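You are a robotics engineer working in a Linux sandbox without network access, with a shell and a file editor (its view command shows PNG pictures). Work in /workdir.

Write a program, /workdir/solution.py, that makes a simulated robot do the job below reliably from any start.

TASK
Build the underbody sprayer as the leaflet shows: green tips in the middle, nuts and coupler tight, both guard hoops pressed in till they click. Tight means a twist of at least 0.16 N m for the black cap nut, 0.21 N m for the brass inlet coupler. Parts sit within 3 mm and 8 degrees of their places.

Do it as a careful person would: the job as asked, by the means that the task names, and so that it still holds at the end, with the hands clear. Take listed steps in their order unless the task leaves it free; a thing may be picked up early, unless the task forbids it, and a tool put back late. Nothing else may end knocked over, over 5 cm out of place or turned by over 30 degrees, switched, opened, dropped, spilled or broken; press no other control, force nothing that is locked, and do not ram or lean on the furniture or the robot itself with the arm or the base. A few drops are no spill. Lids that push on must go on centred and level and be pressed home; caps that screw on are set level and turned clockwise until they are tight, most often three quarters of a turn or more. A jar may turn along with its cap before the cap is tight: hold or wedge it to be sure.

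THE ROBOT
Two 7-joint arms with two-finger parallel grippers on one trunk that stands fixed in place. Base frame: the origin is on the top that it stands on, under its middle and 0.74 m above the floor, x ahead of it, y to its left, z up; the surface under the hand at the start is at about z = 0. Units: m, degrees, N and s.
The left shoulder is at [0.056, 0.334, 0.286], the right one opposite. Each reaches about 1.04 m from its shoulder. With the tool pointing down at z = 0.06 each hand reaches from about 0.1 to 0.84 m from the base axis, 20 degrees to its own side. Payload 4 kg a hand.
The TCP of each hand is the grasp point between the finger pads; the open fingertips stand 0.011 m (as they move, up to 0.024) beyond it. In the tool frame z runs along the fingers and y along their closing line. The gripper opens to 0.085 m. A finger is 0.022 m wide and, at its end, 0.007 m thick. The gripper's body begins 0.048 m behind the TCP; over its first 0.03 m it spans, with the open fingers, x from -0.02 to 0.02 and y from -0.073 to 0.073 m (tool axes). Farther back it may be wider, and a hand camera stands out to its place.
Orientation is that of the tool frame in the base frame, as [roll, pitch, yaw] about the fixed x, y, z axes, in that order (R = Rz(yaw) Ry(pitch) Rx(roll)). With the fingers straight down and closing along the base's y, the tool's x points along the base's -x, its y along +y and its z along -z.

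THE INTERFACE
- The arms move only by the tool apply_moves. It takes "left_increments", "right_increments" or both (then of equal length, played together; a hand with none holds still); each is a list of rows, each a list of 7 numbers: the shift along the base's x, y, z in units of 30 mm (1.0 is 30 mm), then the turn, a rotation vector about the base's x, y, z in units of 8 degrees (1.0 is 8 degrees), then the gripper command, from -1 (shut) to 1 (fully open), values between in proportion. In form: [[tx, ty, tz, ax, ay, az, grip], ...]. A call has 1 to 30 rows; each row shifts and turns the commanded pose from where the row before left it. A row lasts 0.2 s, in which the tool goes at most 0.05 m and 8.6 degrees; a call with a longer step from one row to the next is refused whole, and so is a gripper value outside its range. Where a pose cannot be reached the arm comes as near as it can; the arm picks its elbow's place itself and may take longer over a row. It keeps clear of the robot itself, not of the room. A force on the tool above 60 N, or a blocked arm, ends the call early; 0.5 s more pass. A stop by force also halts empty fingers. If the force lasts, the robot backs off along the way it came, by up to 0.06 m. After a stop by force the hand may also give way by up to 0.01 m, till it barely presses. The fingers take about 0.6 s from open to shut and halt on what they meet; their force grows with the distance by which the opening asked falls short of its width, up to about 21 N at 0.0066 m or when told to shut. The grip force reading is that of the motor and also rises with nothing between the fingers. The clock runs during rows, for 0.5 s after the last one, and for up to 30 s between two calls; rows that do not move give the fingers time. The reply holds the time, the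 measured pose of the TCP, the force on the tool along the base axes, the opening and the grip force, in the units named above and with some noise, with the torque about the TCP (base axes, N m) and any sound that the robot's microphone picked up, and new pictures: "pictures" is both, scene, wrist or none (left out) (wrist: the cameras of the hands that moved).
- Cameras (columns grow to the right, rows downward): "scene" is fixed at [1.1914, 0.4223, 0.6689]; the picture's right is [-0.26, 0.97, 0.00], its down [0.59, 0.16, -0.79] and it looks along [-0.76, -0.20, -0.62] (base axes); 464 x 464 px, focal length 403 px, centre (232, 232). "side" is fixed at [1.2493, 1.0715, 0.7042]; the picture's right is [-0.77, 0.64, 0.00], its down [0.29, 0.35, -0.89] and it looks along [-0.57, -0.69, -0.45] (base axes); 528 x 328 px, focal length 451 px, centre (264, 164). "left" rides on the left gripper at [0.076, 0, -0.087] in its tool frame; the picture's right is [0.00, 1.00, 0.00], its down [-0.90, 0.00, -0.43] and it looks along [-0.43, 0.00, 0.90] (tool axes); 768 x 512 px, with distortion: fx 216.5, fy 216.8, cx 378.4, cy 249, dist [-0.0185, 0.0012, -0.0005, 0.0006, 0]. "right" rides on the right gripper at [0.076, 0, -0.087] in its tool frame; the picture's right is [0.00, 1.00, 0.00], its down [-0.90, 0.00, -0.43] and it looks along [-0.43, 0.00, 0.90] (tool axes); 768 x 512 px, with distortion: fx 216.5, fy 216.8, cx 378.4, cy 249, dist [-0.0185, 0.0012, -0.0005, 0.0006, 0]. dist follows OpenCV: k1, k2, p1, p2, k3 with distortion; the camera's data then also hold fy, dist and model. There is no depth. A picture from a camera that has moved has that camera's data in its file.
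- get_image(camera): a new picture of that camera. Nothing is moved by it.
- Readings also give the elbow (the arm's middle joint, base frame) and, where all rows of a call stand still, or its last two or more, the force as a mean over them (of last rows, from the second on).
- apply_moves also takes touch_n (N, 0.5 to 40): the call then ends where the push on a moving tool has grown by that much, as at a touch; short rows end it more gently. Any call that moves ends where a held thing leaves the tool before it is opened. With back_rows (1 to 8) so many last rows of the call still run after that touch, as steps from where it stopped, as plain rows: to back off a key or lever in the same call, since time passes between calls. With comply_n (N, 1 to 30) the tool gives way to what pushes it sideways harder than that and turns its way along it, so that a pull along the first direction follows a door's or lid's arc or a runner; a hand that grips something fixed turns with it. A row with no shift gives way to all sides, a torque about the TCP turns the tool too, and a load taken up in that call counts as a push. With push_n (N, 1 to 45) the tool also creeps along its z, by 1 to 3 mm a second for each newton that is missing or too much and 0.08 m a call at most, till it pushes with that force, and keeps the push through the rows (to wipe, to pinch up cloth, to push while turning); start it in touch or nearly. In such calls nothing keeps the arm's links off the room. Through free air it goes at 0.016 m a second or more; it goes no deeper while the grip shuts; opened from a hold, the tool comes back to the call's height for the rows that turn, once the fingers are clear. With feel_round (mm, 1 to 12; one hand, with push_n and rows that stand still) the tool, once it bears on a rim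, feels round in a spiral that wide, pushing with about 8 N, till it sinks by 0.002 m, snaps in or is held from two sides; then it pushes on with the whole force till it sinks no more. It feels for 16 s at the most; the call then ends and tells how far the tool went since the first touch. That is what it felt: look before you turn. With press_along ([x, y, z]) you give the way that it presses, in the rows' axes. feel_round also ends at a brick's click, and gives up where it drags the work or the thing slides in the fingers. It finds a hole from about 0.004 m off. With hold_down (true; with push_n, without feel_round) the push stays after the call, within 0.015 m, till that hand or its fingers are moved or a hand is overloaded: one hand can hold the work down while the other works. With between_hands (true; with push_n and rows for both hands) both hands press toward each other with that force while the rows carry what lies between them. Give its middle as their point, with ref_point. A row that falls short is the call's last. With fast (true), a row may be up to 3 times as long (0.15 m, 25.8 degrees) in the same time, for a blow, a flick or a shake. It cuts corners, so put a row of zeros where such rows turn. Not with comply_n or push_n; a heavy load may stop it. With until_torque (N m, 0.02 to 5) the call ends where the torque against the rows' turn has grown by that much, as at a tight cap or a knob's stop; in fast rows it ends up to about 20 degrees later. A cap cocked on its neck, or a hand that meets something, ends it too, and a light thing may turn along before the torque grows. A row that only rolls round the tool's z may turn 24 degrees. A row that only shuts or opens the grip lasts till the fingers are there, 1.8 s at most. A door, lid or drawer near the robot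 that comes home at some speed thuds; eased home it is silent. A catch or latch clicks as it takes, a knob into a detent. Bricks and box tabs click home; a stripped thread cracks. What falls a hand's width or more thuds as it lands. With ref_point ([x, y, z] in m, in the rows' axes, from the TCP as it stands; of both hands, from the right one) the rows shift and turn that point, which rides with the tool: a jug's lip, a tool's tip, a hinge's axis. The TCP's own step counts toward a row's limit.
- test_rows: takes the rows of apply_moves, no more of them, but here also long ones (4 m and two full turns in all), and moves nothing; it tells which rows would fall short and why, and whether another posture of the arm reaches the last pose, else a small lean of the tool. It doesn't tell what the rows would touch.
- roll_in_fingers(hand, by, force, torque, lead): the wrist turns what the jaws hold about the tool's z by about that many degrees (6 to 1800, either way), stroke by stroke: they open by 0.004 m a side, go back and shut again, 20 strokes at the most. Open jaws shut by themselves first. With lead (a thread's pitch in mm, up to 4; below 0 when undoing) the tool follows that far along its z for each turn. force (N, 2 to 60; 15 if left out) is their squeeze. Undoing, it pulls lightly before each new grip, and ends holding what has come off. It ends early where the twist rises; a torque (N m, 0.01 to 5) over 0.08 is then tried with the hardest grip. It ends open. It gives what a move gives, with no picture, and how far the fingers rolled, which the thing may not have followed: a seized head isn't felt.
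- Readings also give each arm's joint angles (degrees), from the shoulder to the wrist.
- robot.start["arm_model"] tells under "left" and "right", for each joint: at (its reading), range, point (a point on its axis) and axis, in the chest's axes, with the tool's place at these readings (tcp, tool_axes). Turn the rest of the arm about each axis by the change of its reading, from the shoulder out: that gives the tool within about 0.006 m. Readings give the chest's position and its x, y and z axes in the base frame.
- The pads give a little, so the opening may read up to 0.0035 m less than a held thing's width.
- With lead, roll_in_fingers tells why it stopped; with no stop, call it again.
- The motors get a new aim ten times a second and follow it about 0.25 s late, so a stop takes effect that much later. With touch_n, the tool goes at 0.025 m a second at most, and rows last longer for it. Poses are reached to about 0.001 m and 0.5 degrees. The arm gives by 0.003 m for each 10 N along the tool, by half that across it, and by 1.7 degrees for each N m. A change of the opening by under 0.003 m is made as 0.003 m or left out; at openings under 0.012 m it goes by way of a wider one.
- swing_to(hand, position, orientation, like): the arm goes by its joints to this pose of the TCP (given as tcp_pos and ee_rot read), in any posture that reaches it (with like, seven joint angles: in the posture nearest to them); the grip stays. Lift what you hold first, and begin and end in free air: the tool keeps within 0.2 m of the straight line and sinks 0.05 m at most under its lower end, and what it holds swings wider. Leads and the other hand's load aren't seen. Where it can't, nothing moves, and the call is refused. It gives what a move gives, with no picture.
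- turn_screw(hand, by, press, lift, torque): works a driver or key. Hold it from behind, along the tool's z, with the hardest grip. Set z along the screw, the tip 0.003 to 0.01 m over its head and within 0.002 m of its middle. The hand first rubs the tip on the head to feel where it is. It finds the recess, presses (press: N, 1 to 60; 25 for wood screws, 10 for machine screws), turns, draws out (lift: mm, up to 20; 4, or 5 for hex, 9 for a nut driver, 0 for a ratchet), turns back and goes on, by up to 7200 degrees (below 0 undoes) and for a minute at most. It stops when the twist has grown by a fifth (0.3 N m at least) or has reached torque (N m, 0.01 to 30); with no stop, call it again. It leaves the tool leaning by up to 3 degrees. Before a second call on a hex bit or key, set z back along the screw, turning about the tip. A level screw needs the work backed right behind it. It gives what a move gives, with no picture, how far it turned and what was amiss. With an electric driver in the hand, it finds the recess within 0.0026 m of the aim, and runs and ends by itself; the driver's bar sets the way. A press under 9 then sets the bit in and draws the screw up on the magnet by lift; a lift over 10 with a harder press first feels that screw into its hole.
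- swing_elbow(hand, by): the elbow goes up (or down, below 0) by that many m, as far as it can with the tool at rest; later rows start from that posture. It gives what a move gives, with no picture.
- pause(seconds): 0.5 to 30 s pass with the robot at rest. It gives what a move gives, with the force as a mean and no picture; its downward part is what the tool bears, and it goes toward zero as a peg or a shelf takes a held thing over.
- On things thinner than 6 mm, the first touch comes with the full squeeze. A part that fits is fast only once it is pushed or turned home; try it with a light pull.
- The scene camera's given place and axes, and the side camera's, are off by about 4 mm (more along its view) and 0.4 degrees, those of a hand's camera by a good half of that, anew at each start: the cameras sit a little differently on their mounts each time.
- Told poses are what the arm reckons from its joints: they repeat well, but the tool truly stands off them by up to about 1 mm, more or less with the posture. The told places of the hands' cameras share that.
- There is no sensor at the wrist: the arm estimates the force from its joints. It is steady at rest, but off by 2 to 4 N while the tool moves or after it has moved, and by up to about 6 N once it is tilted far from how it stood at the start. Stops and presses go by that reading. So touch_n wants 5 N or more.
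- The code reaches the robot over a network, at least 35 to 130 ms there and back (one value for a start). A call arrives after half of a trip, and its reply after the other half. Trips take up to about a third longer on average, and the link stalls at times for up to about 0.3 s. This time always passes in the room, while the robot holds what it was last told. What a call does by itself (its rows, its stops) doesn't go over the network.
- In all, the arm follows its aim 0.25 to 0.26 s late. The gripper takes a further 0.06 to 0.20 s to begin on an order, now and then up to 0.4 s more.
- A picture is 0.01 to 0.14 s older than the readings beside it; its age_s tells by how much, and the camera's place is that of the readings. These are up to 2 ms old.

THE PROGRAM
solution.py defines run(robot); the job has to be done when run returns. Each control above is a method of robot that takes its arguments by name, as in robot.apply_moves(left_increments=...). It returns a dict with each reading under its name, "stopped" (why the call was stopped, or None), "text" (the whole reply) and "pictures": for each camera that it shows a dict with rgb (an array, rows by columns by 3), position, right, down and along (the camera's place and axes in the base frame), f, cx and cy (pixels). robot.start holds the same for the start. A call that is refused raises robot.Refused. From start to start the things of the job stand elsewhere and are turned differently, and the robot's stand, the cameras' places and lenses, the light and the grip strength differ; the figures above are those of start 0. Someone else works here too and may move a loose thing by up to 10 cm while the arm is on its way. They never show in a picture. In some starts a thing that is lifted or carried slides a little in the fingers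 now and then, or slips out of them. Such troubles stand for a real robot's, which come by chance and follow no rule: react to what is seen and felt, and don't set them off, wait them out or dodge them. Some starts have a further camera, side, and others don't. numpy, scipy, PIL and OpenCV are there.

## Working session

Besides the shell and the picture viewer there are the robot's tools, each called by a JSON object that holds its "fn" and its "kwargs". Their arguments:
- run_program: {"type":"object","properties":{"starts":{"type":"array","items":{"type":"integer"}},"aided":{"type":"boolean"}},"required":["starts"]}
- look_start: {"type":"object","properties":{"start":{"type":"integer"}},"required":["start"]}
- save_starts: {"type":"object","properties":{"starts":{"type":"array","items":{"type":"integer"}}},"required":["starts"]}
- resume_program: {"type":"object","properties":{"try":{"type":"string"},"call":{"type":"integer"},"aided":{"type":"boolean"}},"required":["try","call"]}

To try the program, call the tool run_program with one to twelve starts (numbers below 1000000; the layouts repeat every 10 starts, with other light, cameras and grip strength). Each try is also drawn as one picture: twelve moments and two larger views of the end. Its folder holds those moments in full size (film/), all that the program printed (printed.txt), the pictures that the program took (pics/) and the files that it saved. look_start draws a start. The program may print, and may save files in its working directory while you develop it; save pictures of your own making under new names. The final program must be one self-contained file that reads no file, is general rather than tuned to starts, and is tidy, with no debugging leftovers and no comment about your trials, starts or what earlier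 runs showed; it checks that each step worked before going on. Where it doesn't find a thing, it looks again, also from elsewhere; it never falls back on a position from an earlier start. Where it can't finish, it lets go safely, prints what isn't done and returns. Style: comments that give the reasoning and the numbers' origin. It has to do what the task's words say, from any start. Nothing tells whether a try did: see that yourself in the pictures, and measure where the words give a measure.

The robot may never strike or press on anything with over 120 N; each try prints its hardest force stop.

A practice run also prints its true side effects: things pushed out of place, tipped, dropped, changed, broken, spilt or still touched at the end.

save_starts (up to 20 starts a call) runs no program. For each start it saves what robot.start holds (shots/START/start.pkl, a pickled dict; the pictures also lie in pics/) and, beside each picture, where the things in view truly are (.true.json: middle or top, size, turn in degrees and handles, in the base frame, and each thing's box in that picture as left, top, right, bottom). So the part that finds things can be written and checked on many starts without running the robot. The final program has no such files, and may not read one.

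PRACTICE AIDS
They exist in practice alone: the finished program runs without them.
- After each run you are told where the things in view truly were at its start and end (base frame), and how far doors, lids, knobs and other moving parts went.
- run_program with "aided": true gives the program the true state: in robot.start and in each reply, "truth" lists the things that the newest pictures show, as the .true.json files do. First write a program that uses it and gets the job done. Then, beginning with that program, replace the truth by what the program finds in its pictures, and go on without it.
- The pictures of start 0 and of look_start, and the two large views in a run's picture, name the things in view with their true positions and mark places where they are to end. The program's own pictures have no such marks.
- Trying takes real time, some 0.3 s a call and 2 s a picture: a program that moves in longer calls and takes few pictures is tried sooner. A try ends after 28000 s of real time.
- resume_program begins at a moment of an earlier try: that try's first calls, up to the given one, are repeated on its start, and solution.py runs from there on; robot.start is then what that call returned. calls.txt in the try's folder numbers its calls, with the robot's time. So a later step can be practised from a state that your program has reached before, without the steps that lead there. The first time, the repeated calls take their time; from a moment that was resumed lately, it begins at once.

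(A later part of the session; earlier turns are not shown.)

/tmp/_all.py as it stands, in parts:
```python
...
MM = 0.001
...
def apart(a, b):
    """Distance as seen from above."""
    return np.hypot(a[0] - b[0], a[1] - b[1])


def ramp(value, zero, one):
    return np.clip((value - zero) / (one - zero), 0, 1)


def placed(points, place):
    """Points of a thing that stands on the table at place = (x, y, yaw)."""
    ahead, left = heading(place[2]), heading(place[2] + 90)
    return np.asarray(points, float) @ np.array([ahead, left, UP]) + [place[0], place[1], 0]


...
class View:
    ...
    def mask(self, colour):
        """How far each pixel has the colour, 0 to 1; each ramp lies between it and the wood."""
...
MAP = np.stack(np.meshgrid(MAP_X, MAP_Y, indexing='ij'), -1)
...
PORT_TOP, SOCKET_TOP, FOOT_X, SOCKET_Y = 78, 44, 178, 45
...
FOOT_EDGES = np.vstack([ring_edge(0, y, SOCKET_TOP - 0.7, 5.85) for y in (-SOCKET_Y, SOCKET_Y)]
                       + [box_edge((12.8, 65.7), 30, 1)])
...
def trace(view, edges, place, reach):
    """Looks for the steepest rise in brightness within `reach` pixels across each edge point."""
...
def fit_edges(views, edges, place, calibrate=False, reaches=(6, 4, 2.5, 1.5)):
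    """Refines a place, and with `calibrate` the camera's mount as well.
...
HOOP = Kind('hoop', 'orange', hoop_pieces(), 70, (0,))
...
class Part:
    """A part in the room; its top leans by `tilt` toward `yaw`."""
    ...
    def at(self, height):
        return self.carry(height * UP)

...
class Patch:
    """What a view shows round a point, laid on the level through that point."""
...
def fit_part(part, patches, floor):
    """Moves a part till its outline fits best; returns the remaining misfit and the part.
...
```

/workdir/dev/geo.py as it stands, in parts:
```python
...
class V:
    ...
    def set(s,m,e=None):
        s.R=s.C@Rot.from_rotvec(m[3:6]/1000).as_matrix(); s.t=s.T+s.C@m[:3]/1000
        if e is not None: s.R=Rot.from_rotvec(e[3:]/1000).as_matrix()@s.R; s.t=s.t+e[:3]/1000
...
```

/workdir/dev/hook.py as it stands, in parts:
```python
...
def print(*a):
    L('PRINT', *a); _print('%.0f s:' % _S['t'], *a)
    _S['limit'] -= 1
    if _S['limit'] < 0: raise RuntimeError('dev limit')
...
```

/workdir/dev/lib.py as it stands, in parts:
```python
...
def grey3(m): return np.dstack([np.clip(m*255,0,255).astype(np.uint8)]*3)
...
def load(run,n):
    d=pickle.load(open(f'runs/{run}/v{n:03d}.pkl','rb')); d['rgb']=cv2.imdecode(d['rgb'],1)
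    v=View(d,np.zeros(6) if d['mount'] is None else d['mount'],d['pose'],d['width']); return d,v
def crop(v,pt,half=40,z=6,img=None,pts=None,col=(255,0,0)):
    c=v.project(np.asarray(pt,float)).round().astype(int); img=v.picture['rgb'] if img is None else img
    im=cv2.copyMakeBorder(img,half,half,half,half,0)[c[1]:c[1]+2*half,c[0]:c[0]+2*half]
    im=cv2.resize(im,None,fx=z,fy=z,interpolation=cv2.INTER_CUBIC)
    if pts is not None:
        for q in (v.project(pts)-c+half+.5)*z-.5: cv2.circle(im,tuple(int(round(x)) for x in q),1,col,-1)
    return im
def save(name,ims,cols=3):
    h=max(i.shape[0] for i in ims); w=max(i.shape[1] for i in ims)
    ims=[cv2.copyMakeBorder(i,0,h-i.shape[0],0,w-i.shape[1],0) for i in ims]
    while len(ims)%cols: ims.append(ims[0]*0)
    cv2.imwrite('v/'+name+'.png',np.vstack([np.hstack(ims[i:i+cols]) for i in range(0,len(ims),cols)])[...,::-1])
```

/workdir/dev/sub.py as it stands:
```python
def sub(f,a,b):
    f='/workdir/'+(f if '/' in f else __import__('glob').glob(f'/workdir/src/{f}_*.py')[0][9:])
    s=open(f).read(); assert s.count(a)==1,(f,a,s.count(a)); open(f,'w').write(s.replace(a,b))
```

```bash
cd /workdir; grep -n "TIGHTEN" runs/010_start*/log.txt; awk '/PUT brass/{f=1} f' runs/010_start0/log.txt | sed -e 's/ apply//' -e 's/ J \[[^]]*\] ez [0-9.]*//' -e "s/'//g" -e 's/  */ /g' | cut -c1-150 | sed -n 8,62p
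```

```text
runs/010_start0/log.txt:222: 238.0 TIGHTEN -0.02 zero 0.05
runs/010_start0/log.txt:235: 255.3 TIGHTEN 0.26 zero 0.04
runs/010_start0/log.txt:357: 408.3 TIGHTEN -0.07 zero 0.05
runs/010_start0/log.txt:374: 428.9 TIGHTEN 0.15 zero 0.03
runs/010_start0/log.txt:391: 449.5 TIGHTEN 0.14 zero 0.01
runs/010_start0/log.txt:401: 463.8 TIGHTEN 0.27 zero 0.01
runs/010_start6/log.txt:212: 232.7 TIGHTEN -0.06 zero 0.11
runs/010_start6/log.txt:224: 247.2 TIGHTEN -0.07 zero 0.13
runs/010_start6/log.txt:238: 265.7 TIGHTEN 0.17 zero 0.11
runs/010_start6/log.txt:337: 392.1 TIGHTEN 0.10 zero -0.04
runs/010_start6/log.txt:363: 424.2 TIGHTEN 0.16 zero -0.04
runs/010_start6/log.txt:377: 444.2 TIGHTEN 0.24 zero -0.02
 337.3 #222 3 p [389.1 163.5 121.3 52.4 0.2 0.2] F [0.5, 1.1, -1.0] Mz 0.06 w 31.7 
 338.2 #223 1 p [389.6 163.8 123.0 52.4 0.3 -0.5] F [-0.1, 0.9, 0.2] Mz -0.02 w 31.7 
 339.2 #224 1 p [389.8 163.6 122.5 51.9 0.1 0.2] F [-0.1, 1.5, -0.2] Mz 0.02 w 31.7 
 339.9 #225 1 p [389.0 163.6 123.4 52.4 0.2 0.2] F [0.1, 1.5, -0.3] Mz 0.05 w 31.7 
 340.8 #226 1 p [389.5 163.9 122.7 52.4 0.2 -0.3] F [1.2, 1.7, 2.1] Mz 0.1 w 31.7 
 345.2 #227 20 {touch_n: 6} p [389.3 163.9 103.3 52.4 0.1 -0.1] F [0.6, 0.7, 3.2] Mz 0.04 w 31.7 STOP stopped in row 19 (left hand): the force on the 
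 345.2 INSERTED base z 71.1
 348.8 #228 15 {push_n: 5} p [389.4 164.7 102.8 -60.4 0.5 0.2] F [-1.3, 2.6, 4.2] Mz 0.14 w 31.7 
 349.8 #229 2 {fast: True, until_torque: 0.25} p [389.7 164.7 102.6 -82.9 -0.0 0.0] F [-1.9, 1.2, 4.5] Mz 0.11 w 31.7 
 351.2 #230 1 p [389.7 164.7 102.6 -83.0 -0.0 0.0] F [0.1, 0.8, 1.6] Mz 0.08 w 41.3 
 354.1 #231 7 {fast: True} p [391.5 165.1 100.8 52.5 0.5 -0.2] F [-0.4, 0.9, 1.2] Mz 0.15 w 41.3 
 354.9 #232 1 p [390.2 164.9 102.2 52.5 0.1 0.1] F [0.3, 0.1, 1.5] Mz 0.02 w 41.3 
 355.7 #233 1 p [389.3 164.6 102.4 52.5 0.1 0.1] F [0.6, 0.2, 0.8] Mz -0.01 w 41.3 
 356.4 #234 1 p [390.4 163.8 102.3 51.9 0.1 0.1] F [0.1, 0.3, 1.4] Mz 0.03 w 41.3 
 357.2 #235 1 p [388.7 164.7 102.7 52.3 0.3 -0.1] F [-0.8, -0.3, 0.7] Mz 0.17 w 41.3 
 358.2 #236 1 p [389.5 164.5 102.5 52.3 0.3 -0.1] F [-0.3, -0.9, 1.4] Mz 0.08 w 31.7 
 360.3 #237 7 {fast: True, until_torque: 0.25} p [389.9 164.3 101.9 -82.8 0.2 0.1] F [-1.7, -1.9, 2.7] Mz -0.01 w 31.7 
 361.5 #238 1 p [390.3 164.6 100.8 -82.8 0.2 0.1] F [0.8, 0.0, 1.6] Mz 0.08 w 41.3 
 363.6 #239 7 {fast: True} p [389.4 163.9 101.8 52.7 -0.0 -0.4] F [0.0, 0.5, 0.9] Mz 0.02 w 41.3 
 364.3 #240 1 p [390.3 165.0 100.8 52.0 0.4 0.1] F [0.6, 0.7, 1.6] Mz 0.12 w 41.3 
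 365.1 #241 1 p [390.0 164.0 101.6 52.0 0.4 0.0] F [0.8, 0.0, 2.1] Mz -0.02 w 41.3 
 365.9 #242 1 p [389.9 164.6 101.2 52.5 -0.0 0.4] F [0.7, 1.2, 1.1] Mz 0.07 w 41.3 
 367.0 #243 1 p [389.9 164.7 101.1 52.5 -0.0 0.4] F [0.4, 1.8, 1.4] Mz 0.03 w 31.7 
 369.2 #244 7 {fast: True, until_torque: 0.25} p [389.9 164.3 100.5 -82.8 0.1 0.0] F [-2.3, 0.7, 3.5] Mz -0.01 w 31.7 
 370.4 #245 1 p [389.7 164.2 99.3 -82.9 0.1 -0.1] F [0.3, 0.5, 1.8] Mz 0.03 w 41.3 
 372.4 #246 7 {fast: True} p [390.2 163.7 101.4 52.8 0.1 -0.2] F [0.9, -1.1, 1.3] Mz 0.01 w 41.3 
 373.2 #247 1 p [390.5 165.4 99.9 52.0 0.4 0.2] F [0.4, 0.9, 2.5] Mz 0.05 w 41.3 
 374.0 #248 1 p [389.7 164.4 101.0 52.3 0.1 -0.2] F [0.8, 0.1, 1.0] Mz 0.02 w 41.3 
 374.8 #249 1 p [389.7 164.4 100.9 52.5 0.2 -0.1] F [0.8, -0.1, 0.9] Mz -0.01 w 41.3 
 375.6 #250 1 p [390.0 164.0 99.5 51.9 0.4 0.2] F [0.4, 0.3, 1.3] Mz -0.01 w 41.3 
 376.7 #251 1 p [389.6 164.2 99.4 51.9 0.4 0.3] F [-0.4, 1.2, 1.3] Mz 0.02 w 31.7 
 378.8 #252 7 {fast: True, until_torque: 0.25} p [390.8 164.7 99.1 -82.9 0.2 0.0] F [-3.1, 0.2, 1.5] Mz 0.03 w 31.2 
 380.8 #253 1 p [391.0 164.7 99.2 -83.2 0.3 0.1] F [0.2, 1.2, 1.4] Mz 0.08 w 40.8 
 382.9 #254 7 {fast: True} p [389.7 164.5 100.3 53.5 -0.1 -0.5] F [-0.5, -0.2, 0.5] Mz 0.01 w 40.8 
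 383.6 #255 1 p [390.2 164.1 100.9 51.9 0.2 0.1] F [0.3, 0.8, 2.1] Mz 0.05 w 40.8 
 384.4 #256 1 p [390.2 164.2 101.0 51.9 0.2 0.1] F [0.3, 0.8, 2.2] Mz 0.05 w 40.8 
 385.4 #257 1 p [390.3 164.1 101.1 51.9 0.2 0.0] F [0.3, 0.0, 2.6] Mz 0.07 w 31.9 
 387.5 #258 7 {fast: True, until_torque: 0.25} p [390.5 164.8 100.3 -82.4 0.4 0.5] F [0.2, 1.2, 6.0] Mz 0.16 w 31.9 
 388.5 #259 1 p [389.5 164.9 98.8 -82.4 0.4 -0.1] F [-1.4, 1.0, 1.3] Mz -0.1 w 41.3 
 390.6 #260 7 {fast: True} p [390.3 163.7 100.7 52.4 -0.1 0.0] F [-0.3, 1.4, 1.9] Mz -0.03 w 41.3 
 391.4 #261 1 p [389.8 164.6 100.4 52.2 0.3 0.4] F [-1.4, 1.7, 3.0] Mz -0.01 w 41.3 
 392.5 #262 1 p [390.2 164.4 100.4 52.2 0.3 0.4] F [-0.7, 0.1, 1.6] Mz -0.01 w 31.7 
 394.6 #263 7 {fast: True, until_torque: 0.25} p [389.1 165.5 99.7 -82.7 0.2 0.3] F [-0.4, 1.8, 3.6] Mz 0.07 w 31.7 
 395.8 #264 1 p [389.1 164.6 98.6 -82.7 0.3 -0.3] F [-1.1, 0.6, 2.1] Mz 0.03 w 40.8 
 397.9 #265 7 {fast: True} p [390.8 164.3 100.7 52.6 -0.0 0.1] F [-1.0, -0.6, 1.3] Mz 0.01 w 40.8 
 398.7 #266 1 p [389.3 164.7 100.5 51.8 0.5 -0.1] F [0.0, 0.7, 1.3] Mz -0.03 w 40.8 
 399.5 #267 1 p [390.6 165.1 100.4 52.3 0.1 0.2] F [-1.5, 0.6, 1.3] Mz 0.04 w 40.8 
 400.2 #268 1 p [389.8 163.9 100.5 52.3 0.1 0.2] F [-1.2, 1.1, 0.8] Mz 0.02 w 40.8 
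 401.0 #269 1 p [389.2 165.0 100.4 52.3 0.5 -0.1] F [0.0, 0.7, 1.3] Mz 0.01 w 40.8 
 402.0 #270 1 p [389.7 165.5 100.6 52.3 0.5 -0.1] F [-1.0, 1.7, 1.7] Mz 0.0 w 31.9 
 404.2 #271 7 {fast: True, until_torque: 0.25} p [389.5 163.5 99.9 -82.9 -0.2 0.2] F [-0.9, 2.6, 2.7] Mz -0.01 w 31.9 
 405.5 #272 4 p [389.6 163.5 99.8 -86.0 -0.1 -0.1] F [-3.2, 1.8, 4.2] Mz -0.05 w 31.9 
 406.9 #273 4 p [389.5 163.5 99.8 -88.9 -0.1 -0.1] F [-2.5, 1.0, 4.0] Mz -0.1 w 31.9 
 408.3 #274 4 p [389.5 163.5 99.8 -91.8 -0.1 -0.1] F [-2.4, 2.7, 3.0] Mz 0.09 w 31.9 
 408.3 TIGHTEN -0.07 zero 0.05
```

```bash
cd /workdir; cp -r src /tmp/src_before_rewrite; cat > /tmp/e.py <<'E'
import sys; sys.path[:0]=['dev']
from sub import sub
# view: hide
sub('2',"""            corners = np.vstack([pixels, links]).round().astype(np.int32)
            cv2.fillConvexPoly(self.free, cv2.convexHull(corners), 0)
""","""            self.hide(np.vstack([pixels, links]))
""")
sub('2',"""    def aim(self, mount, shift""","""    def hide(self, pixels):
        corners = np.clip(pixels, -1e4, 1e4).round().astype(np.int32)
        cv2.fillConvexPoly(self.free, cv2.convexHull(corners), 0)

    def aim(self, mount, shift""")
# parts
sub('4',"        return self.tilt == 0","        return abs(self.tilt) < 12   # a hoop leans a little in its holder")
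sub('4',"free = 5 if 10 < part.tilt < 170 else 3 if part.kind is HOOP else 2","free = 5 if 20 < part.tilt < 170 else 4 if part.kind is HOOP else 2")
sub('4',"""            if part.upright:
                fits""","""            if part.upright and not tilt:
                fits""")
sub('3',"((rays * normals).sum(1) > 0.1 * distance)","((rays * normals).sum(1) > 0.03 * distance)")
E
python3 /tmp/e.py; grep -n -iE "hoop|VIEW" runs/010_start6/log.txt | awk '/hoop/{f=1} f' | cut -c1-170 | head -60
```

```text
396: 466.3     orange hoop [154.2 157.4 70.0] yaw 10 tilt 0 score 0.80
397: 466.3     orange hoop [103.4 149.0 70.0] yaw 10 tilt 0 score 0.81
398: 466.3 TAKE orange hoop [103.4 149.0 70.0] yaw 10 tilt 0 score 0.81 pose [103.9 146.1 108.8 -80.4 -7.0 0.0] open 20.0 cost 0.4 for (-178, 0)
400: 469.8 VIEW 36
401: 469.8 REPLAN orange hoop [104.0 149.8 70.0] yaw 9 tilt 0 score 0.81 pose [104.5 146.9 108.8 -80.8 -7.0 0.0] open 20.0 cost 0.4
403: 471.2 VIEW 37
404: 471.2 identify orange hoop [103.9 151.3 70.0] yaw 9 tilt 0 score 0.89
409: 479.1 PUT orange hoop (-178, 0)
411: 483.6 VIEW 38
412: 483.6 INHAND orange hoop shift -1.6 0.4 0.0 score 0.77 inside 1.8 0.0 38.9
414: 483.6 PRINT Trying again: the seat for the orange hoop is not where it was.
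417: 487.3 VIEW 39
418: 487.3 INHAND orange hoop shift -0.3 0.3 0.0 score 0.79 inside 1.8 0.0 38.9
420: 492.2 VIEW 40
421: 492.2 INHAND orange hoop shift 5.1 0.8 0.0 score 0.70 inside 1.8 0.0 38.9
423: 495.0 VIEW 41
424: 495.0 INHAND orange hoop shift 2.4 -0.8 -0.0 score 0.73 inside 1.8 0.0 38.9
427: 498.8 VIEW 42
428: 498.8 INHAND orange hoop shift -2.4 0.2 0.0 score 0.81 inside 1.8 0.0 38.9
430: 500.4 VIEW 43
431: 500.4 INHAND orange hoop shift -2.8 0.3 0.0 score 0.78 inside 1.8 0.0 38.9
433: 503.3 VIEW 44
434: 503.3 INHAND orange hoop shift -3.7 0.1 0.0 score 0.81 inside 1.8 0.0 38.9
435: 503.3 identify orange hoop [454.7 290.5 70.0] yaw 4 tilt 0 score 0.00
437: 503.3     orange hoop [149.9 159.2 70.0] yaw 8 tilt 0 score 0.79
438: 503.3 SETDOWN orange hoop [520.0 224.0 70.0] yaw -14 tilt 0 score 0.00
444: 516.4 TAKE orange hoop [149.9 159.2 70.0] yaw 8 tilt 0 score 0.79 pose [150.3 156.3 108.8 -82.0 -7.0 0.0] open 20.0 cost 0.5 for (-178, 0)
446: 519.4 VIEW 45
447: 519.4 REPLAN orange hoop [154.2 157.1 70.0] yaw 9 tilt 0 score 0.79 pose [154.6 154.3 108.8 -80.9 -7.0 0.0] open 20.0 cost 0.6
449: 521.2 VIEW 46
450: 521.2 identify orange hoop [153.9 158.5 70.0] yaw 9 tilt 0 score 0.87
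459: 532.3 PUT orange hoop (-178, 0)
461: 536.6 VIEW 47
462: 536.6 INHAND orange hoop shift -3.3 0.6 0.0 score 0.77 inside 2.5 -0.0 38.7
464: 536.6 PRINT Trying again: the seat for the orange hoop is not where it was.
467: 540.3 VIEW 48
468: 540.3 INHAND orange hoop shift -1.4 0.4 0.0 score 0.78 inside 2.5 -0.0 38.7
470: 545.1 VIEW 49
471: 545.1 INHAND orange hoop shift 0.8 -0.4 -0.0 score 0.76 inside 2.5 -0.0 38.7
473: 548.0 VIEW 50
474: 548.0 INHAND orange hoop shift -0.0 -0.2 -0.0 score 0.76 inside 2.5 -0.0 38.7
477: 551.7 VIEW 51
478: 551.7 INHAND orange hoop shift -3.9 0.3 0.0 score 0.76 inside 2.5 -0.0 38.7
480: 553.4 VIEW 52
481: 553.4 INHAND orange hoop shift -3.5 0.1 0.0 score 0.75 inside 2.5 -0.0 38.7
483: 556.0 VIEW 53
484: 556.0 INHAND orange hoop shift -5.4 -0.2 -0.0 score 0.81 inside 2.5 -0.0 38.7
486: 556.0     orange hoop [517.7 224.8 70.0] yaw 76 tilt 0 score 0.88
487: 556.0 SETDOWN orange hoop [496.0 152.0 70.0] yaw -23 tilt 0 score 0.00
493: 566.5 TAKE orange hoop [517.7 224.8 70.0] yaw 76 tilt 0 score 0.88 pose [517.7 224.8 109.0 -13.8 0.0 0.0] open 20.0 cost 0.0 for (-178, 0)
495: 567.9 VIEW 54
496: 567.9 REPLAN orange hoop [517.8 224.9 70.0] yaw 76 tilt 0 score 0.88 pose [517.8 224.9 109.0 -13.6 0.0 0.0] open 20.0 cost 0.0
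498: 569.4 VIEW 55
499: 569.4 identify orange hoop [517.8 225.0 70.0] yaw 76 tilt 0 score 0.95
508: 580.5 PUT orange hoop (-178, 0)
510: 583.6 VIEW 56
511: 583.6 INHAND orange hoop shift -0.2 0.6 0.0 score 0.74 inside -0.5 -0.0 38.7
513: 583.6 PRINT Trying again: the seat for the orange hoop is not where it was.
516: 587.9 VIEW 57
517: 587.9 INHAND orange hoop shift -0.3 0.6 0.0 score 0.78 inside -0.5 -0.0 38.7
```

```bash
cd /workdir; cat > /tmp/a.py <<'E'
exec(open('dev/lib.py').read())
top=np.ones(MAP.shape[:2],np.uint8)
def P(p): return 'mid %s foot %s yaw %.1f tilt %.1f sc %.2f'%((p.middle*1000).round(1),(p.at(0)*1000).round(1),p.yaw,p.tilt,p.score)
for run,sets in (('010_start0',[(33,34,35),(36,),(43,),(43,44),(40,41,42),(41,43,44)]),('010_start6',[(33,34,35),(36,),(36,37),(34,36,37),(42,43,44),(45,),(45,46)])):
    for s in sets:
        D=[load(run,n) for n in s]; V=[v for d,v in D]
        for t in D[0][0]['truth']:
            if 'hoop' in t['name'] and t['foot_top_z'][0]<0.01:
                p=Part(HOOP,np.array(t['centre'])*[1,1,0]+[.001,.001,.074],(t['yaw'] or 0)%180-90 if abs((t['yaw'] or 0)%180-90)<45 else (t['yaw']+90)%180-90)
                _,f=fit_part(p,[Patch(v,HOOP,p.middle,top) for v in V],.004)
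                print(run,s,t['centre'],t['yaw'],t['tilt'],t['size'],'|',P(f))
E
python3 /tmp/a.py
```

```text
010_start0 (33, 34, 35) [0.137, 0.177, 0.053] -175.0 0 [0.01, 0.103, 0.098] | mid [137.7 176.5  74.1] foot [136.7 176.4   4.1] yaw 5.1 tilt 0.8 sc 0.55
010_start0 (36,) [0.137, 0.177, 0.053] -175.0 0 [0.01, 0.103, 0.098] | mid [138.2 176.7  74.1] foot [140.3 176.9   4.1] yaw 5.2 tilt -1.7 sc 0.67
010_start0 (43,) [0.137, 0.177, 0.053] -175.0 0 [0.01, 0.103, 0.098] | mid [137.8 176.8  74.1] foot [138.8 176.9   4.1] yaw 5.1 tilt -0.8 sc 0.76
010_start0 (43, 44) [0.137, 0.177, 0.053] -175.0 0 [0.01, 0.103, 0.098] | mid [137.8 176.8  74.1] foot [139.  176.9   4.1] yaw 5.6 tilt -1.0 sc 0.83
010_start0 (40, 41, 42) [0.137, 0.177, 0.053] -175.0 0 [0.01, 0.103, 0.098] | mid [137.4 176.9  74. ] foot [136.9 176.8   4. ] yaw 5.0 tilt 0.4 sc 0.62
010_start0 (41, 43, 44) [0.137, 0.177, 0.053] -175.0 0 [0.01, 0.103, 0.098] | mid [137.9 177.1  74.1] foot [139.5 177.3   4.1] yaw 5.6 tilt -1.4 sc 0.78
010_start6 (33, 34, 35) [0.153, 0.158, 0.053] -171.0 0 [0.01, 0.103, 0.098] | mid [154.  157.1  74. ] foot [153.7 157.1   4. ] yaw 9.3 tilt 0.2 sc 0.84
010_start6 (36,) [0.153, 0.158, 0.053] -171.0 0 [0.01, 0.103, 0.098] | mid [154.  157.4  74.1] foot [155.3 157.6   4.1] yaw 9.4 tilt -1.1 sc 0.89
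010_start6 (36, 37) [0.153, 0.158, 0.053] -171.0 0 [0.01, 0.103, 0.098] | mid [153.9 157.6  74.1] foot [155.2 157.9   4.1] yaw 9.7 tilt -1.1 sc 0.89
010_start6 (34, 36, 37) [0.153, 0.158, 0.053] -171.0 0 [0.01, 0.103, 0.098] | mid [154.1 157.6  74.1] foot [155.4 157.8   4.1] yaw 9.6 tilt -1.1 sc 0.89
010_start6 (42, 43, 44) [0.153, 0.158, 0.053] -171.0 0 [0.01, 0.103, 0.098] | mid [154.3 157.7  74.1] foot [153.5 157.5   4.1] yaw 8.8 tilt 0.7 sc 0.76
010_start6 (45,) [0.153, 0.158, 0.053] -171.0 0 [0.01, 0.103, 0.098] | mid [154.2 157.   74.1] foot [155.  157.2   4.1] yaw 9.2 tilt -0.6 sc 0.85
010_start6 (45, 46) [0.153, 0.158, 0.053] -171.0 0 [0.01, 0.103, 0.098] | mid [154.  157.9  74. ] foot [154.4 157.9   4. ] yaw 9.2 tilt -0.4 sc 0.87
```

```bash
cd /workdir; cat > /tmp/b.py <<'E'
exec(open('dev/lib.py').read())
# single-view refits of the bar / a foot against the survey's bar
FEET=np.vstack([FOOT_EDGES + x * MM * np.eye(7)[0] for x in (-FOOT_X, FOOT_X)])
for run in '010_start0','010_start6':
    for n in range(5,59):
        try: d,v=load(run,n)
        except Exception: break
        bar=d['bar']
        if d['mount'] is None or apart(v.eye,bar)>.23: continue
        f,_,sh=fit_edges([v],FEET,bar+[.002,-.002,1.])
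        us=trace(v,FEET,f,1.5)[3]
        t=[t for t in d['truth'] if 'bar' in t['name']]
        print(run[-1],n,'eye',(placed(v.eye-[*bar[:2],0],(0,0,-bar[2]))*1000).round(),'yaw %.0f'%d['pose'][3],'d',((f-bar)*[1000,1000,1]).round(2),'share %.2f of %d'%(sh,us),t and t[0]['centre'][:2],d['held'])
E
python3 /tmp/b.py
```

```text
0 10 eye [135. -10. 239.] yaw -120 d [0.89 0.73 0.09] share 0.41 of 68 [0.39, 0.21] blue strainer
0 11 eye [134. -12. 239.] yaw -120 d [0.71 0.72 0.09] share 0.50 of 68 [0.39, 0.21] None
0 14 eye [  0.  48. 239.] yaw -30 d [-1.13 -0.18  0.  ] share 0.78 of 49 [0.39, 0.21] red strainer
0 15 eye [ -0.  47. 240.] yaw -30 d [-1.22 -0.46  0.13] share 0.65 of 51 [0.39, 0.21] None
0 18 eye [131.  -9. 276.] yaw -30 d [-0.3   0.27 -0.11] share 0.55 of 66 [0.39, 0.21] yellow tip
0 19 eye [132.  -9. 276.] yaw -30 d [0.44 1.07 0.15] share 0.64 of 66 [0.39, 0.21] None
0 22 eye [130. -13. 263.] yaw 50 d [ 0.41 -0.17 -0.1 ] share 0.67 of 66 [0.39, 0.21] black nut
0 25 eye [-84. 102. 178.] yaw 61 d [-0.67 -1.65  0.22] share 0.50 of 28 [0.39, 0.211] None
0 26 eye [-72. 128. 188.] yaw 60 d [-0.46 -0.09 -0.52] share 0.58 of 60 [0.39, 0.211] None
0 27 eye [-36. 154. 194.] yaw -40 d [-0.74  0.61 -0.46] share 0.47 of 32 [0.39, 0.211] None
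0 28 eye [-96. 205. 165.] yaw -40 d [ 7.97 23.6  -7.77] share 0.47 of 19 [0.39, 0.211] None
0 29 eye [ -3.  47. 248.] yaw 52 d [ 1.54  0.96 -0.45] share 0.44 of 71 [0.39, 0.211] brass coupler
0 30 eye [  5.  51. 290.] yaw -75 d [ 1.62  0.77 -1.03] share 0.68 of 132 [0.392, 0.211] None
0 31 eye [-10. -84. 291.] yaw 65 d [ 1.82  0.33 -1.08] share 0.72 of 90 [0.392, 0.211] None
0 32 eye [-50. -18. 292.] yaw -0 d [ 0.85  0.51 -1.  ] share 0.61 of 88 [0.392, 0.211] None
0 33 eye [197.   2. 311.] yaw -75 d [ 0.64  1.32 -0.05] share 0.38 of 66 [0.392, 0.211] None
0 35 eye [208.  24. 332.] yaw -30 d [-0.23  0.77 -0.05] share 0.52 of 66 [0.392, 0.211] None
0 37 eye [-22. 100. 290.] yaw -75 d [-0.13  0.08 -0.02] share 0.77 of 92 [0.392, 0.211] None
0 38 eye [-32. -35. 293.] yaw 65 d [ 0.3  -0.16 -0.03] share 0.61 of 132 [0.392, 0.211] None
0 39 eye [-75.  30. 291.] yaw -0 d [-0.7  -0.02 -0.12] share 0.67 of 97 [0.392, 0.211] None
0 40 eye [190.  43. 311.] yaw -75 d [ 0.51  0.59 -0.04] share 0.62 of 66 [0.392, 0.211] None
0 45 eye [-176.    2.  245.] yaw -91 d [ 0.02 -0.62  0.01] share 0.65 of 48 [0.392, 0.211] orange hoop
0 46 eye [-38.  46. 292.] yaw -75 d [-0.05  0.24  0.05] share 0.46 of 132 [0.392, 0.21] None
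0 47 eye [-47. -89. 291.] yaw 65 d [ 0.53 -0.04  0.07] share 0.46 of 91 [0.392, 0.21] None
0 48 eye [-90. -23. 292.] yaw -0 d [-0.5   0.58 -0.01] share 0.47 of 66 [0.392, 0.21] None
0 50 eye [-222.   31.  311.] yaw -69 d [ 0.3  -3.5   1.17] share 0.36 of 66 [0.392, 0.21] None
0 53 eye [ 12.  75. 291.] yaw -75 d [-0.2   0.43  0.05] share 0.46 of 114 [0.392, 0.21] None
0 54 eye [ -1. -59. 291.] yaw 65 d [ 0.32 -0.35  0.03] share 0.54 of 106 [0.392, 0.21] None
0 55 eye [-42.   5. 292.] yaw -0 d [-1.47  0.    0.02] share 0.59 of 74 [0.392, 0.21] None
0 56 eye [199.   8. 312.] yaw -75 d [0.49 1.13 0.01] share 0.42 of 66 [0.392, 0.21] None
0 58 eye [224.  41. 312.] yaw -30 d [-0.26  0.4   0.06] share 0.58 of 66 [0.392, 0.21] None
6 10 eye [136. -13. 236.] yaw -50 d [-0.17  0.31  0.08] share 0.64 of 66 [0.416, 0.072] blue strainer
6 11 eye [135. -13. 235.] yaw -50 d [-0.01 -0.21  0.04] share 0.56 of 66 [0.416, 0.072] None
6 14 eye [  4.  46. 254.] yaw -40 d [  4.29 -12.41   3.96] share 0.35 of 65 [0.416, 0.072] red strainer
6 15 eye [  4.  46. 235.] yaw -40 d [ 0.23  0.05 -0.06] share 0.56 of 52 [0.416, 0.072] None
6 18 eye [137. -14. 245.] yaw -50 d [-0.13 -1.35 -0.3 ] share 0.53 of 66 [0.416, 0.072] yellow tip
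6 19 eye [136. -14. 245.] yaw -50 d [-0.16 -0.44 -0.05] share 0.48 of 66 [0.416, 0.072] None
6 22 eye [134.  -9. 260.] yaw 33 d [-0.33 -2.09 -0.5 ] share 0.67 of 66 [0.416, 0.072] black nut
6 25 eye [ -90. -164.  172.] yaw -103 d [-2.25  1.55  0.13] share 0.33 of 27 [0.415, 0.072] None
6 27 eye [ -88. -158.  171.] yaw -10 d [ 2. -2.  1.] share 0.00 of 0 [0.415, 0.072] None
6 28 eye [-165. -151.  161.] yaw -10 d [-1.24  0.46 -0.1 ] share 0.52 of 31 [0.415, 0.072] None
6 29 eye [  1.  49. 244.] yaw 39 d [-0.76 -6.02 -2.02] share 0.48 of 66 [0.415, 0.072] brass coupler
6 30 eye [  4.  45. 288.] yaw -75 d [-1.64  0.9  -0.13] share 0.61 of 132 [0.415, 0.073] None
6 31 eye [ -3. -82. 287.] yaw 65 d [-1.6   0.73 -0.18] share 0.69 of 91 [0.415, 0.073] None
6 32 eye [-43. -23. 287.] yaw 0 d [-2.13  0.32 -0.12] share 0.76 of 90 [0.415, 0.073] None
6 38 eye [-176.   -5.  262.] yaw -94 d [ 0.15 -0.09 -0.11] share 0.52 of 75 [0.415, 0.073] orange hoop
6 39 eye [-25.  93. 307.] yaw -75 d [0.53 0.3  0.03] share 0.70 of 99 [0.415, 0.073] orange hoop
6 40 eye [-30. -32. 349.] yaw 65 d [ 0.4  -0.26 -0.01] share 0.77 of 132 [0.415, 0.073] orange hoop
6 41 eye [-71.  24. 348.] yaw 1 d [-0.04 -1.26  0.34] share 0.53 of 89 [0.415, 0.073] orange hoop
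6 42 eye [-101.   28.  308.] yaw -75 d [0.23 0.44 0.05] share 0.61 of 132 [0.415, 0.073] orange hoop
6 43 eye [ -9. 124. 308.] yaw -90 d [ 0.46  0.58 -0.01] share 0.53 of 120 [0.415, 0.073] orange hoop
6 44 eye [-53.  54. 328.] yaw -30 d [-0.4   0.04 -0.02] share 0.69 of 68 [0.415, 0.073] orange hoop
6 47 eye [-175.   -4.  262.] yaw -94 d [-0.25  0.57  0.13] share 0.42 of 81 [0.415, 0.073] orange hoop
6 48 eye [-38.  38. 287.] yaw -75 d [ 0.09  0.64 -0.  ] share 0.66 of 132 [0.415, 0.073] orange hoop
6 49 eye [-41. -87. 309.] yaw 65 d [ 0.11 -0.45 -0.07] share 0.72 of 100 [0.415, 0.073] orange hoop
6 50 eye [-84. -29. 288.] yaw 0 d [-0.15  0.51 -0.21] share 0.68 of 66 [0.415, 0.073] orange hoop
6 51 eye [-131.  -82.  308.] yaw -75 d [0.41 0.23 0.09] share 0.40 of 45 [0.415, 0.073] orange hoop
6 52 eye [-39.  14. 308.] yaw -88 d [0.88 0.46 0.11] share 0.59 of 132 [0.415, 0.073] orange hoop
6 53 eye [-82. -55. 308.] yaw -30 d [-1.41  0.57  0.05] share 0.49 of 53 [0.415, 0.073] orange hoop
6 54 eye [ -86. -159.  257.] yaw -14 d [29.83  9.03  2.56] share 0.15 of 24 [0.415, 0.073] None
6 55 eye [-162. -145.  239.] yaw -14 d [ 0.59  0.37 -0.02] share 0.63 of 60 [0.415, 0.073] None
6 56 eye [-176.   -4.  262.] yaw -94 d [0.15 0.81 0.2 ] share 0.42 of 81 [0.415, 0.073] orange hoop
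6 57 eye [ -8. 117. 287.] yaw -75 d [ 0.37 -0.06  0.18] share 0.65 of 89 [0.415, 0.073] orange hoop
6 58 eye [  4. -55. 288.] yaw 65 d [ 0.3  -0.28  0.02] share 0.69 of 132 [0.415, 0.073] orange hoop
```

```bash
cd /workdir; cat > /tmp/a.py <<'E'
exec(open('dev/lib.py').read())
ims=[]
for run,n in (('010_start0',33),('010_start0',35),('010_start0',36),('010_start6',34)):
    d,v=load(run,n); t=[t for t in d['truth'] if 'hoop' in t['name']][0]; c=np.array(t['centre'])+[-.025,0,.02]
    ims+=[crop(v,c,95,2),crop(v,c,95,2,grey3(v.mask('orange'))),crop(v,c,95,2,grey3(v.u)),crop(v,c,95,2,grey3(-v.v))]
save('a',ims,4)
E
python3 /tmp/a.py
```

```text
(no output)
```

View /workdir/v/a.png

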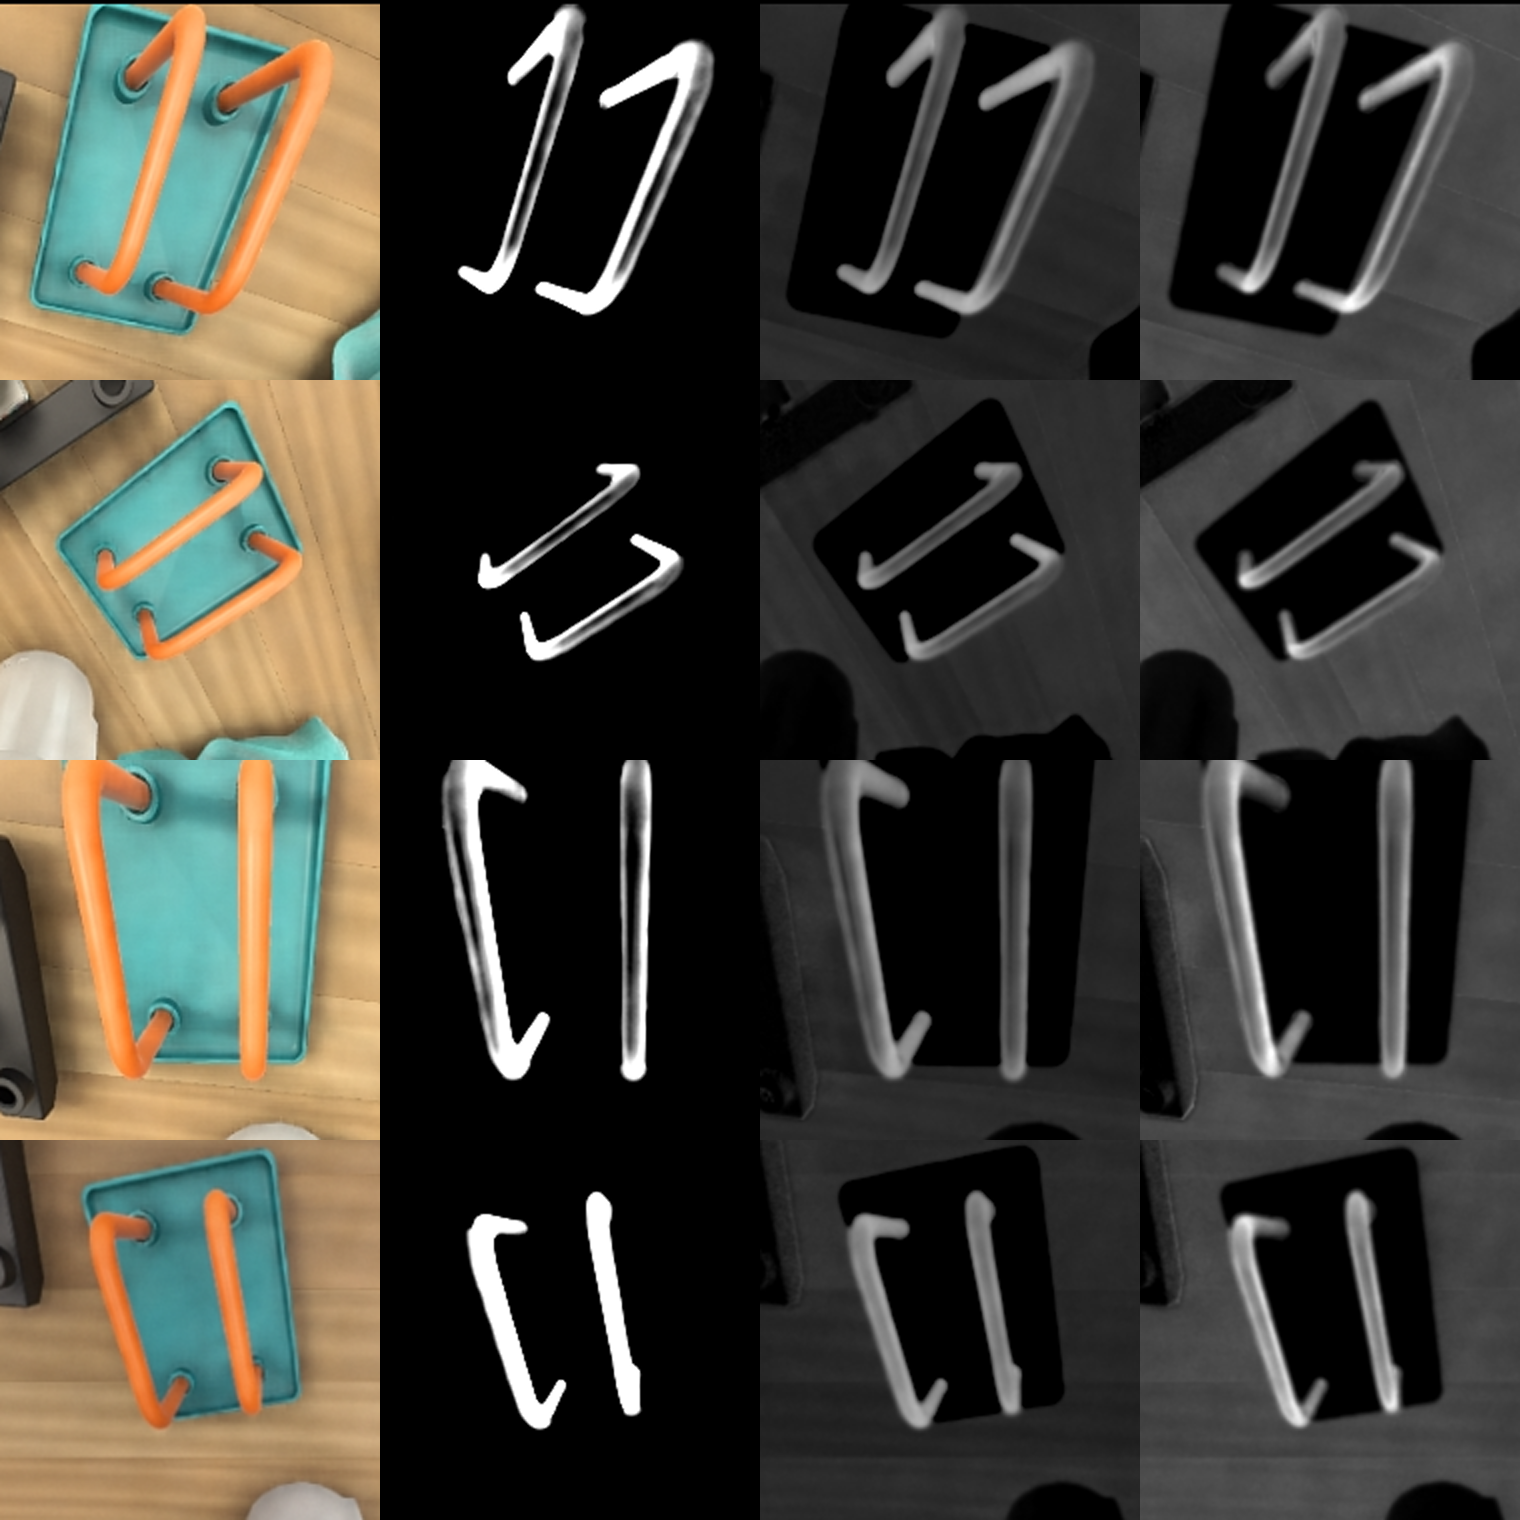

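```bash
cd /workdir; cat > /tmp/a.py <<'E'
exec(open('dev/lib.py').read())
import json
for run in '010_start0','010_start6':
    last=None
    for n in range(30,59):
        d,v=load(run,n); s=[(t['centre'],t['yaw'],t['tilt']) for t in d['truth'] if 'hoop' in t['name']]
        if s!=last: print(run,n,s)
        last=s
S=set()
for f in sorted(glob.glob('shots/*/pics/*scene.true.json')):
    T=json.load(open(f)); T=T if isinstance(T,list) else T.get('things',T)
    print(f.split('/')[1],[(t['centre'],t['yaw'],t['tilt']) for t in T if 'hoop' in t['name']])
E
python3 /tmp/a.py
```

```text
010_start0 30 [([0.137, 0.177, 0.053], -175.0, 0)]
010_start6 30 [([0.153, 0.158, 0.053], -171.0, 0)]
010_start6 47 [([0.598, 0.147, 0.13], 175.0, 0)]
010_start6 48 [([0.433, 0.097, 0.147], -165.0, 7)]
010_start6 49 [([0.432, 0.094, 0.168], -25.0, 7)]
010_start6 50 [([0.445, 0.097, 0.142], -90.0, 12)]
010_start6 51 [([0.531, 0.227, 0.177], -165.0, 0)]
010_start6 52 [([0.451, 0.139, 0.177], -178.0, 0)]
010_start6 53 [([0.428, 0.165, 0.177], -120.0, 1)]
010_start6 54 [([0.494, 0.152, 0.049], -113.0, 0)]
0 [([0.137, 0.177, 0.053], -175.0, 0)]
1 [([0.138, 0.147, 0.053], 171.0, 0)]
10 [([0.137, 0.177, 0.053], -175.0, 0)]
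11 [([0.138, 0.147, 0.053], 171.0, 0)]
12 [([0.14, 0.162, 0.053], 177.0, 0)]
13 [([0.143, 0.173, 0.053], -167.0, 0)]
14 [([0.154, 0.162, 0.053], 173.0, 0)]
15 [([0.139, 0.176, 0.053], 174.0, 0)]
16 [([0.153, 0.158, 0.053], -171.0, 0)]
17 [([0.043, 0.191, 0.053], -172.0, 0)]
18 [([0.136, 0.134, 0.053], 170.0, 0)]
19 [([0.152, 0.185, 0.053], 174.0, 0)]
2 [([0.14, 0.162, 0.053], 177.0, 0)]
3 [([0.144, 0.173, 0.053], -167.0, 0)]
5 [([0.139, 0.176, 0.053], 174.0, 0)]
6 [([0.153, 0.158, 0.053], -171.0, 0)]
7 [([0.043, 0.191, 0.053], -172.0, 0)]
8 [([0.136, 0.134, 0.053], 170.0, 0)]
9 [([0.152, 0.185, 0.053], 174.0, 0)]
```

```bash
cd /workdir; cat > /tmp/e.py <<'E'
import sys; sys.path[:0]=['dev']
from sub import sub
sub('4',"        return abs(self.tilt) < 12   # a hoop leans a little in its holder","        return self.tilt == 0")
sub('4',"free = 5 if 20 < part.tilt < 170 else 4 if part.kind is HOOP else 2","free = 5 if 10 < part.tilt < 170 else 3 if part.kind is HOOP else 2")
sub('4',"""            if part.upright and not tilt:
                fits""","""            if part.upright:
                fits""")
sub('2',"""        self.light = (red + green + blue) / (3 * np.median(green[wood]))
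""","""        self.light = (red + green + blue) / (3 * np.median(green[wood]))
        self.glare = red > 248
""")
sub('2',"""                'orange': lambda: ramp(u, 0.22, 0.42) * ramp(-v, 0.2, 0.35) * ramp(light, 0.35, 0.5),
""","""                'orange': self.orangeness,
""")
sub('2',"""    def blackness(self):""","""    def orangeness(self):
        \"\"\"In bright light a hoop's top washes out, so glare between orange edges counts too.\"\"\"
        orange = ramp(self.u, 0.22, 0.42) * ramp(-self.v, 0.2, 0.35) * ramp(self.light, 0.35, 0.5)
        disc = cv2.getStructuringElement(cv2.MORPH_ELLIPSE, (21, 21))
        return np.where(self.glare, cv2.morphologyEx(orange, cv2.MORPH_CLOSE, disc), orange)

    def blackness(self):""")
E
python3 /tmp/e.py; cat > /tmp/a.py <<'E'
exec(open('dev/lib.py').read())
top=np.ones(MAP.shape[:2],np.uint8)
def P(p): return 'mid %s yaw %.1f sc %.2f'%((p.middle*1000).round(1),p.yaw,p.score)
for run,sets,cs in (('010_start0',[(33,34,35),(36,),(43,),(43,44),(40,41,42)],[(.137,.177,5),(.0865,.1725,5)]),('010_start6',[(33,34,35),(36,),(36,37)],[(.153,.158,9),(.103,.15,9)])):
  for c in cs:
    for s in sets:
        D=[load(run,n) for n in s]; V=[v for d,v in D]
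        p=Part(HOOP,np.array([c[0],c[1],.074]),c[2])
        _,f=fit_part(p,[Patch(v,HOOP,p.middle,top) for v in V],.004)
        print(run,s,c,'|',P(f))
E
python3 /tmp/a.py
```

```text
010_start0 (33, 34, 35) (0.137, 0.177, 5) | mid [138.  176.8  74. ] yaw 5.1 sc 0.62
010_start0 (36,) (0.137, 0.177, 5) | mid [137.6 176.4  74. ] yaw 4.7 sc 0.73
010_start0 (43,) (0.137, 0.177, 5) | mid [137.6 176.6  74. ] yaw 5.0 sc 0.80
010_start0 (43, 44) (0.137, 0.177, 5) | mid [137.5 176.6  74. ] yaw 5.2 sc 0.85
010_start0 (40, 41, 42) (0.137, 0.177, 5) | mid [137.6 176.8  74. ] yaw 5.1 sc 0.68
010_start0 (33, 34, 35) (0.0865, 0.1725, 5) | mid [ 88.4 172.3  74. ] yaw 5.4 sc 0.68
010_start0 (36,) (0.0865, 0.1725, 5) | mid [ 87.7 172.5  74. ] yaw 5.1 sc 0.63
010_start0 (43,) (0.0865, 0.1725, 5) | mid [ 87.6 172.1  74. ] yaw 5.1 sc 0.80
010_start0 (43, 44) (0.0865, 0.1725, 5) | mid [ 87.6 171.4  74. ] yaw 5.0 sc 0.83
010_start0 (40, 41, 42) (0.0865, 0.1725, 5) | mid [ 87.9 172.   74. ] yaw 5.4 sc 0.72
010_start6 (33, 34, 35) (0.153, 0.158, 9) | mid [154.1 157.   74. ] yaw 9.2 sc 0.84
010_start6 (36,) (0.153, 0.158, 9) | mid [153.6 157.4  74. ] yaw 9.4 sc 0.88
010_start6 (36, 37) (0.153, 0.158, 9) | mid [153.7 157.3  74. ] yaw 9.5 sc 0.88
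010_start6 (33, 34, 35) (0.103, 0.15, 9) | mid [104.2 149.2  74. ] yaw 9.1 sc 0.83
010_start6 (36,) (0.103, 0.15, 9) | mid [104.  149.4  74. ] yaw 9.2 sc 0.88
010_start6 (36, 37) (0.103, 0.15, 9) | mid [104.1 150.   74. ] yaw 9.3 sc 0.89
```

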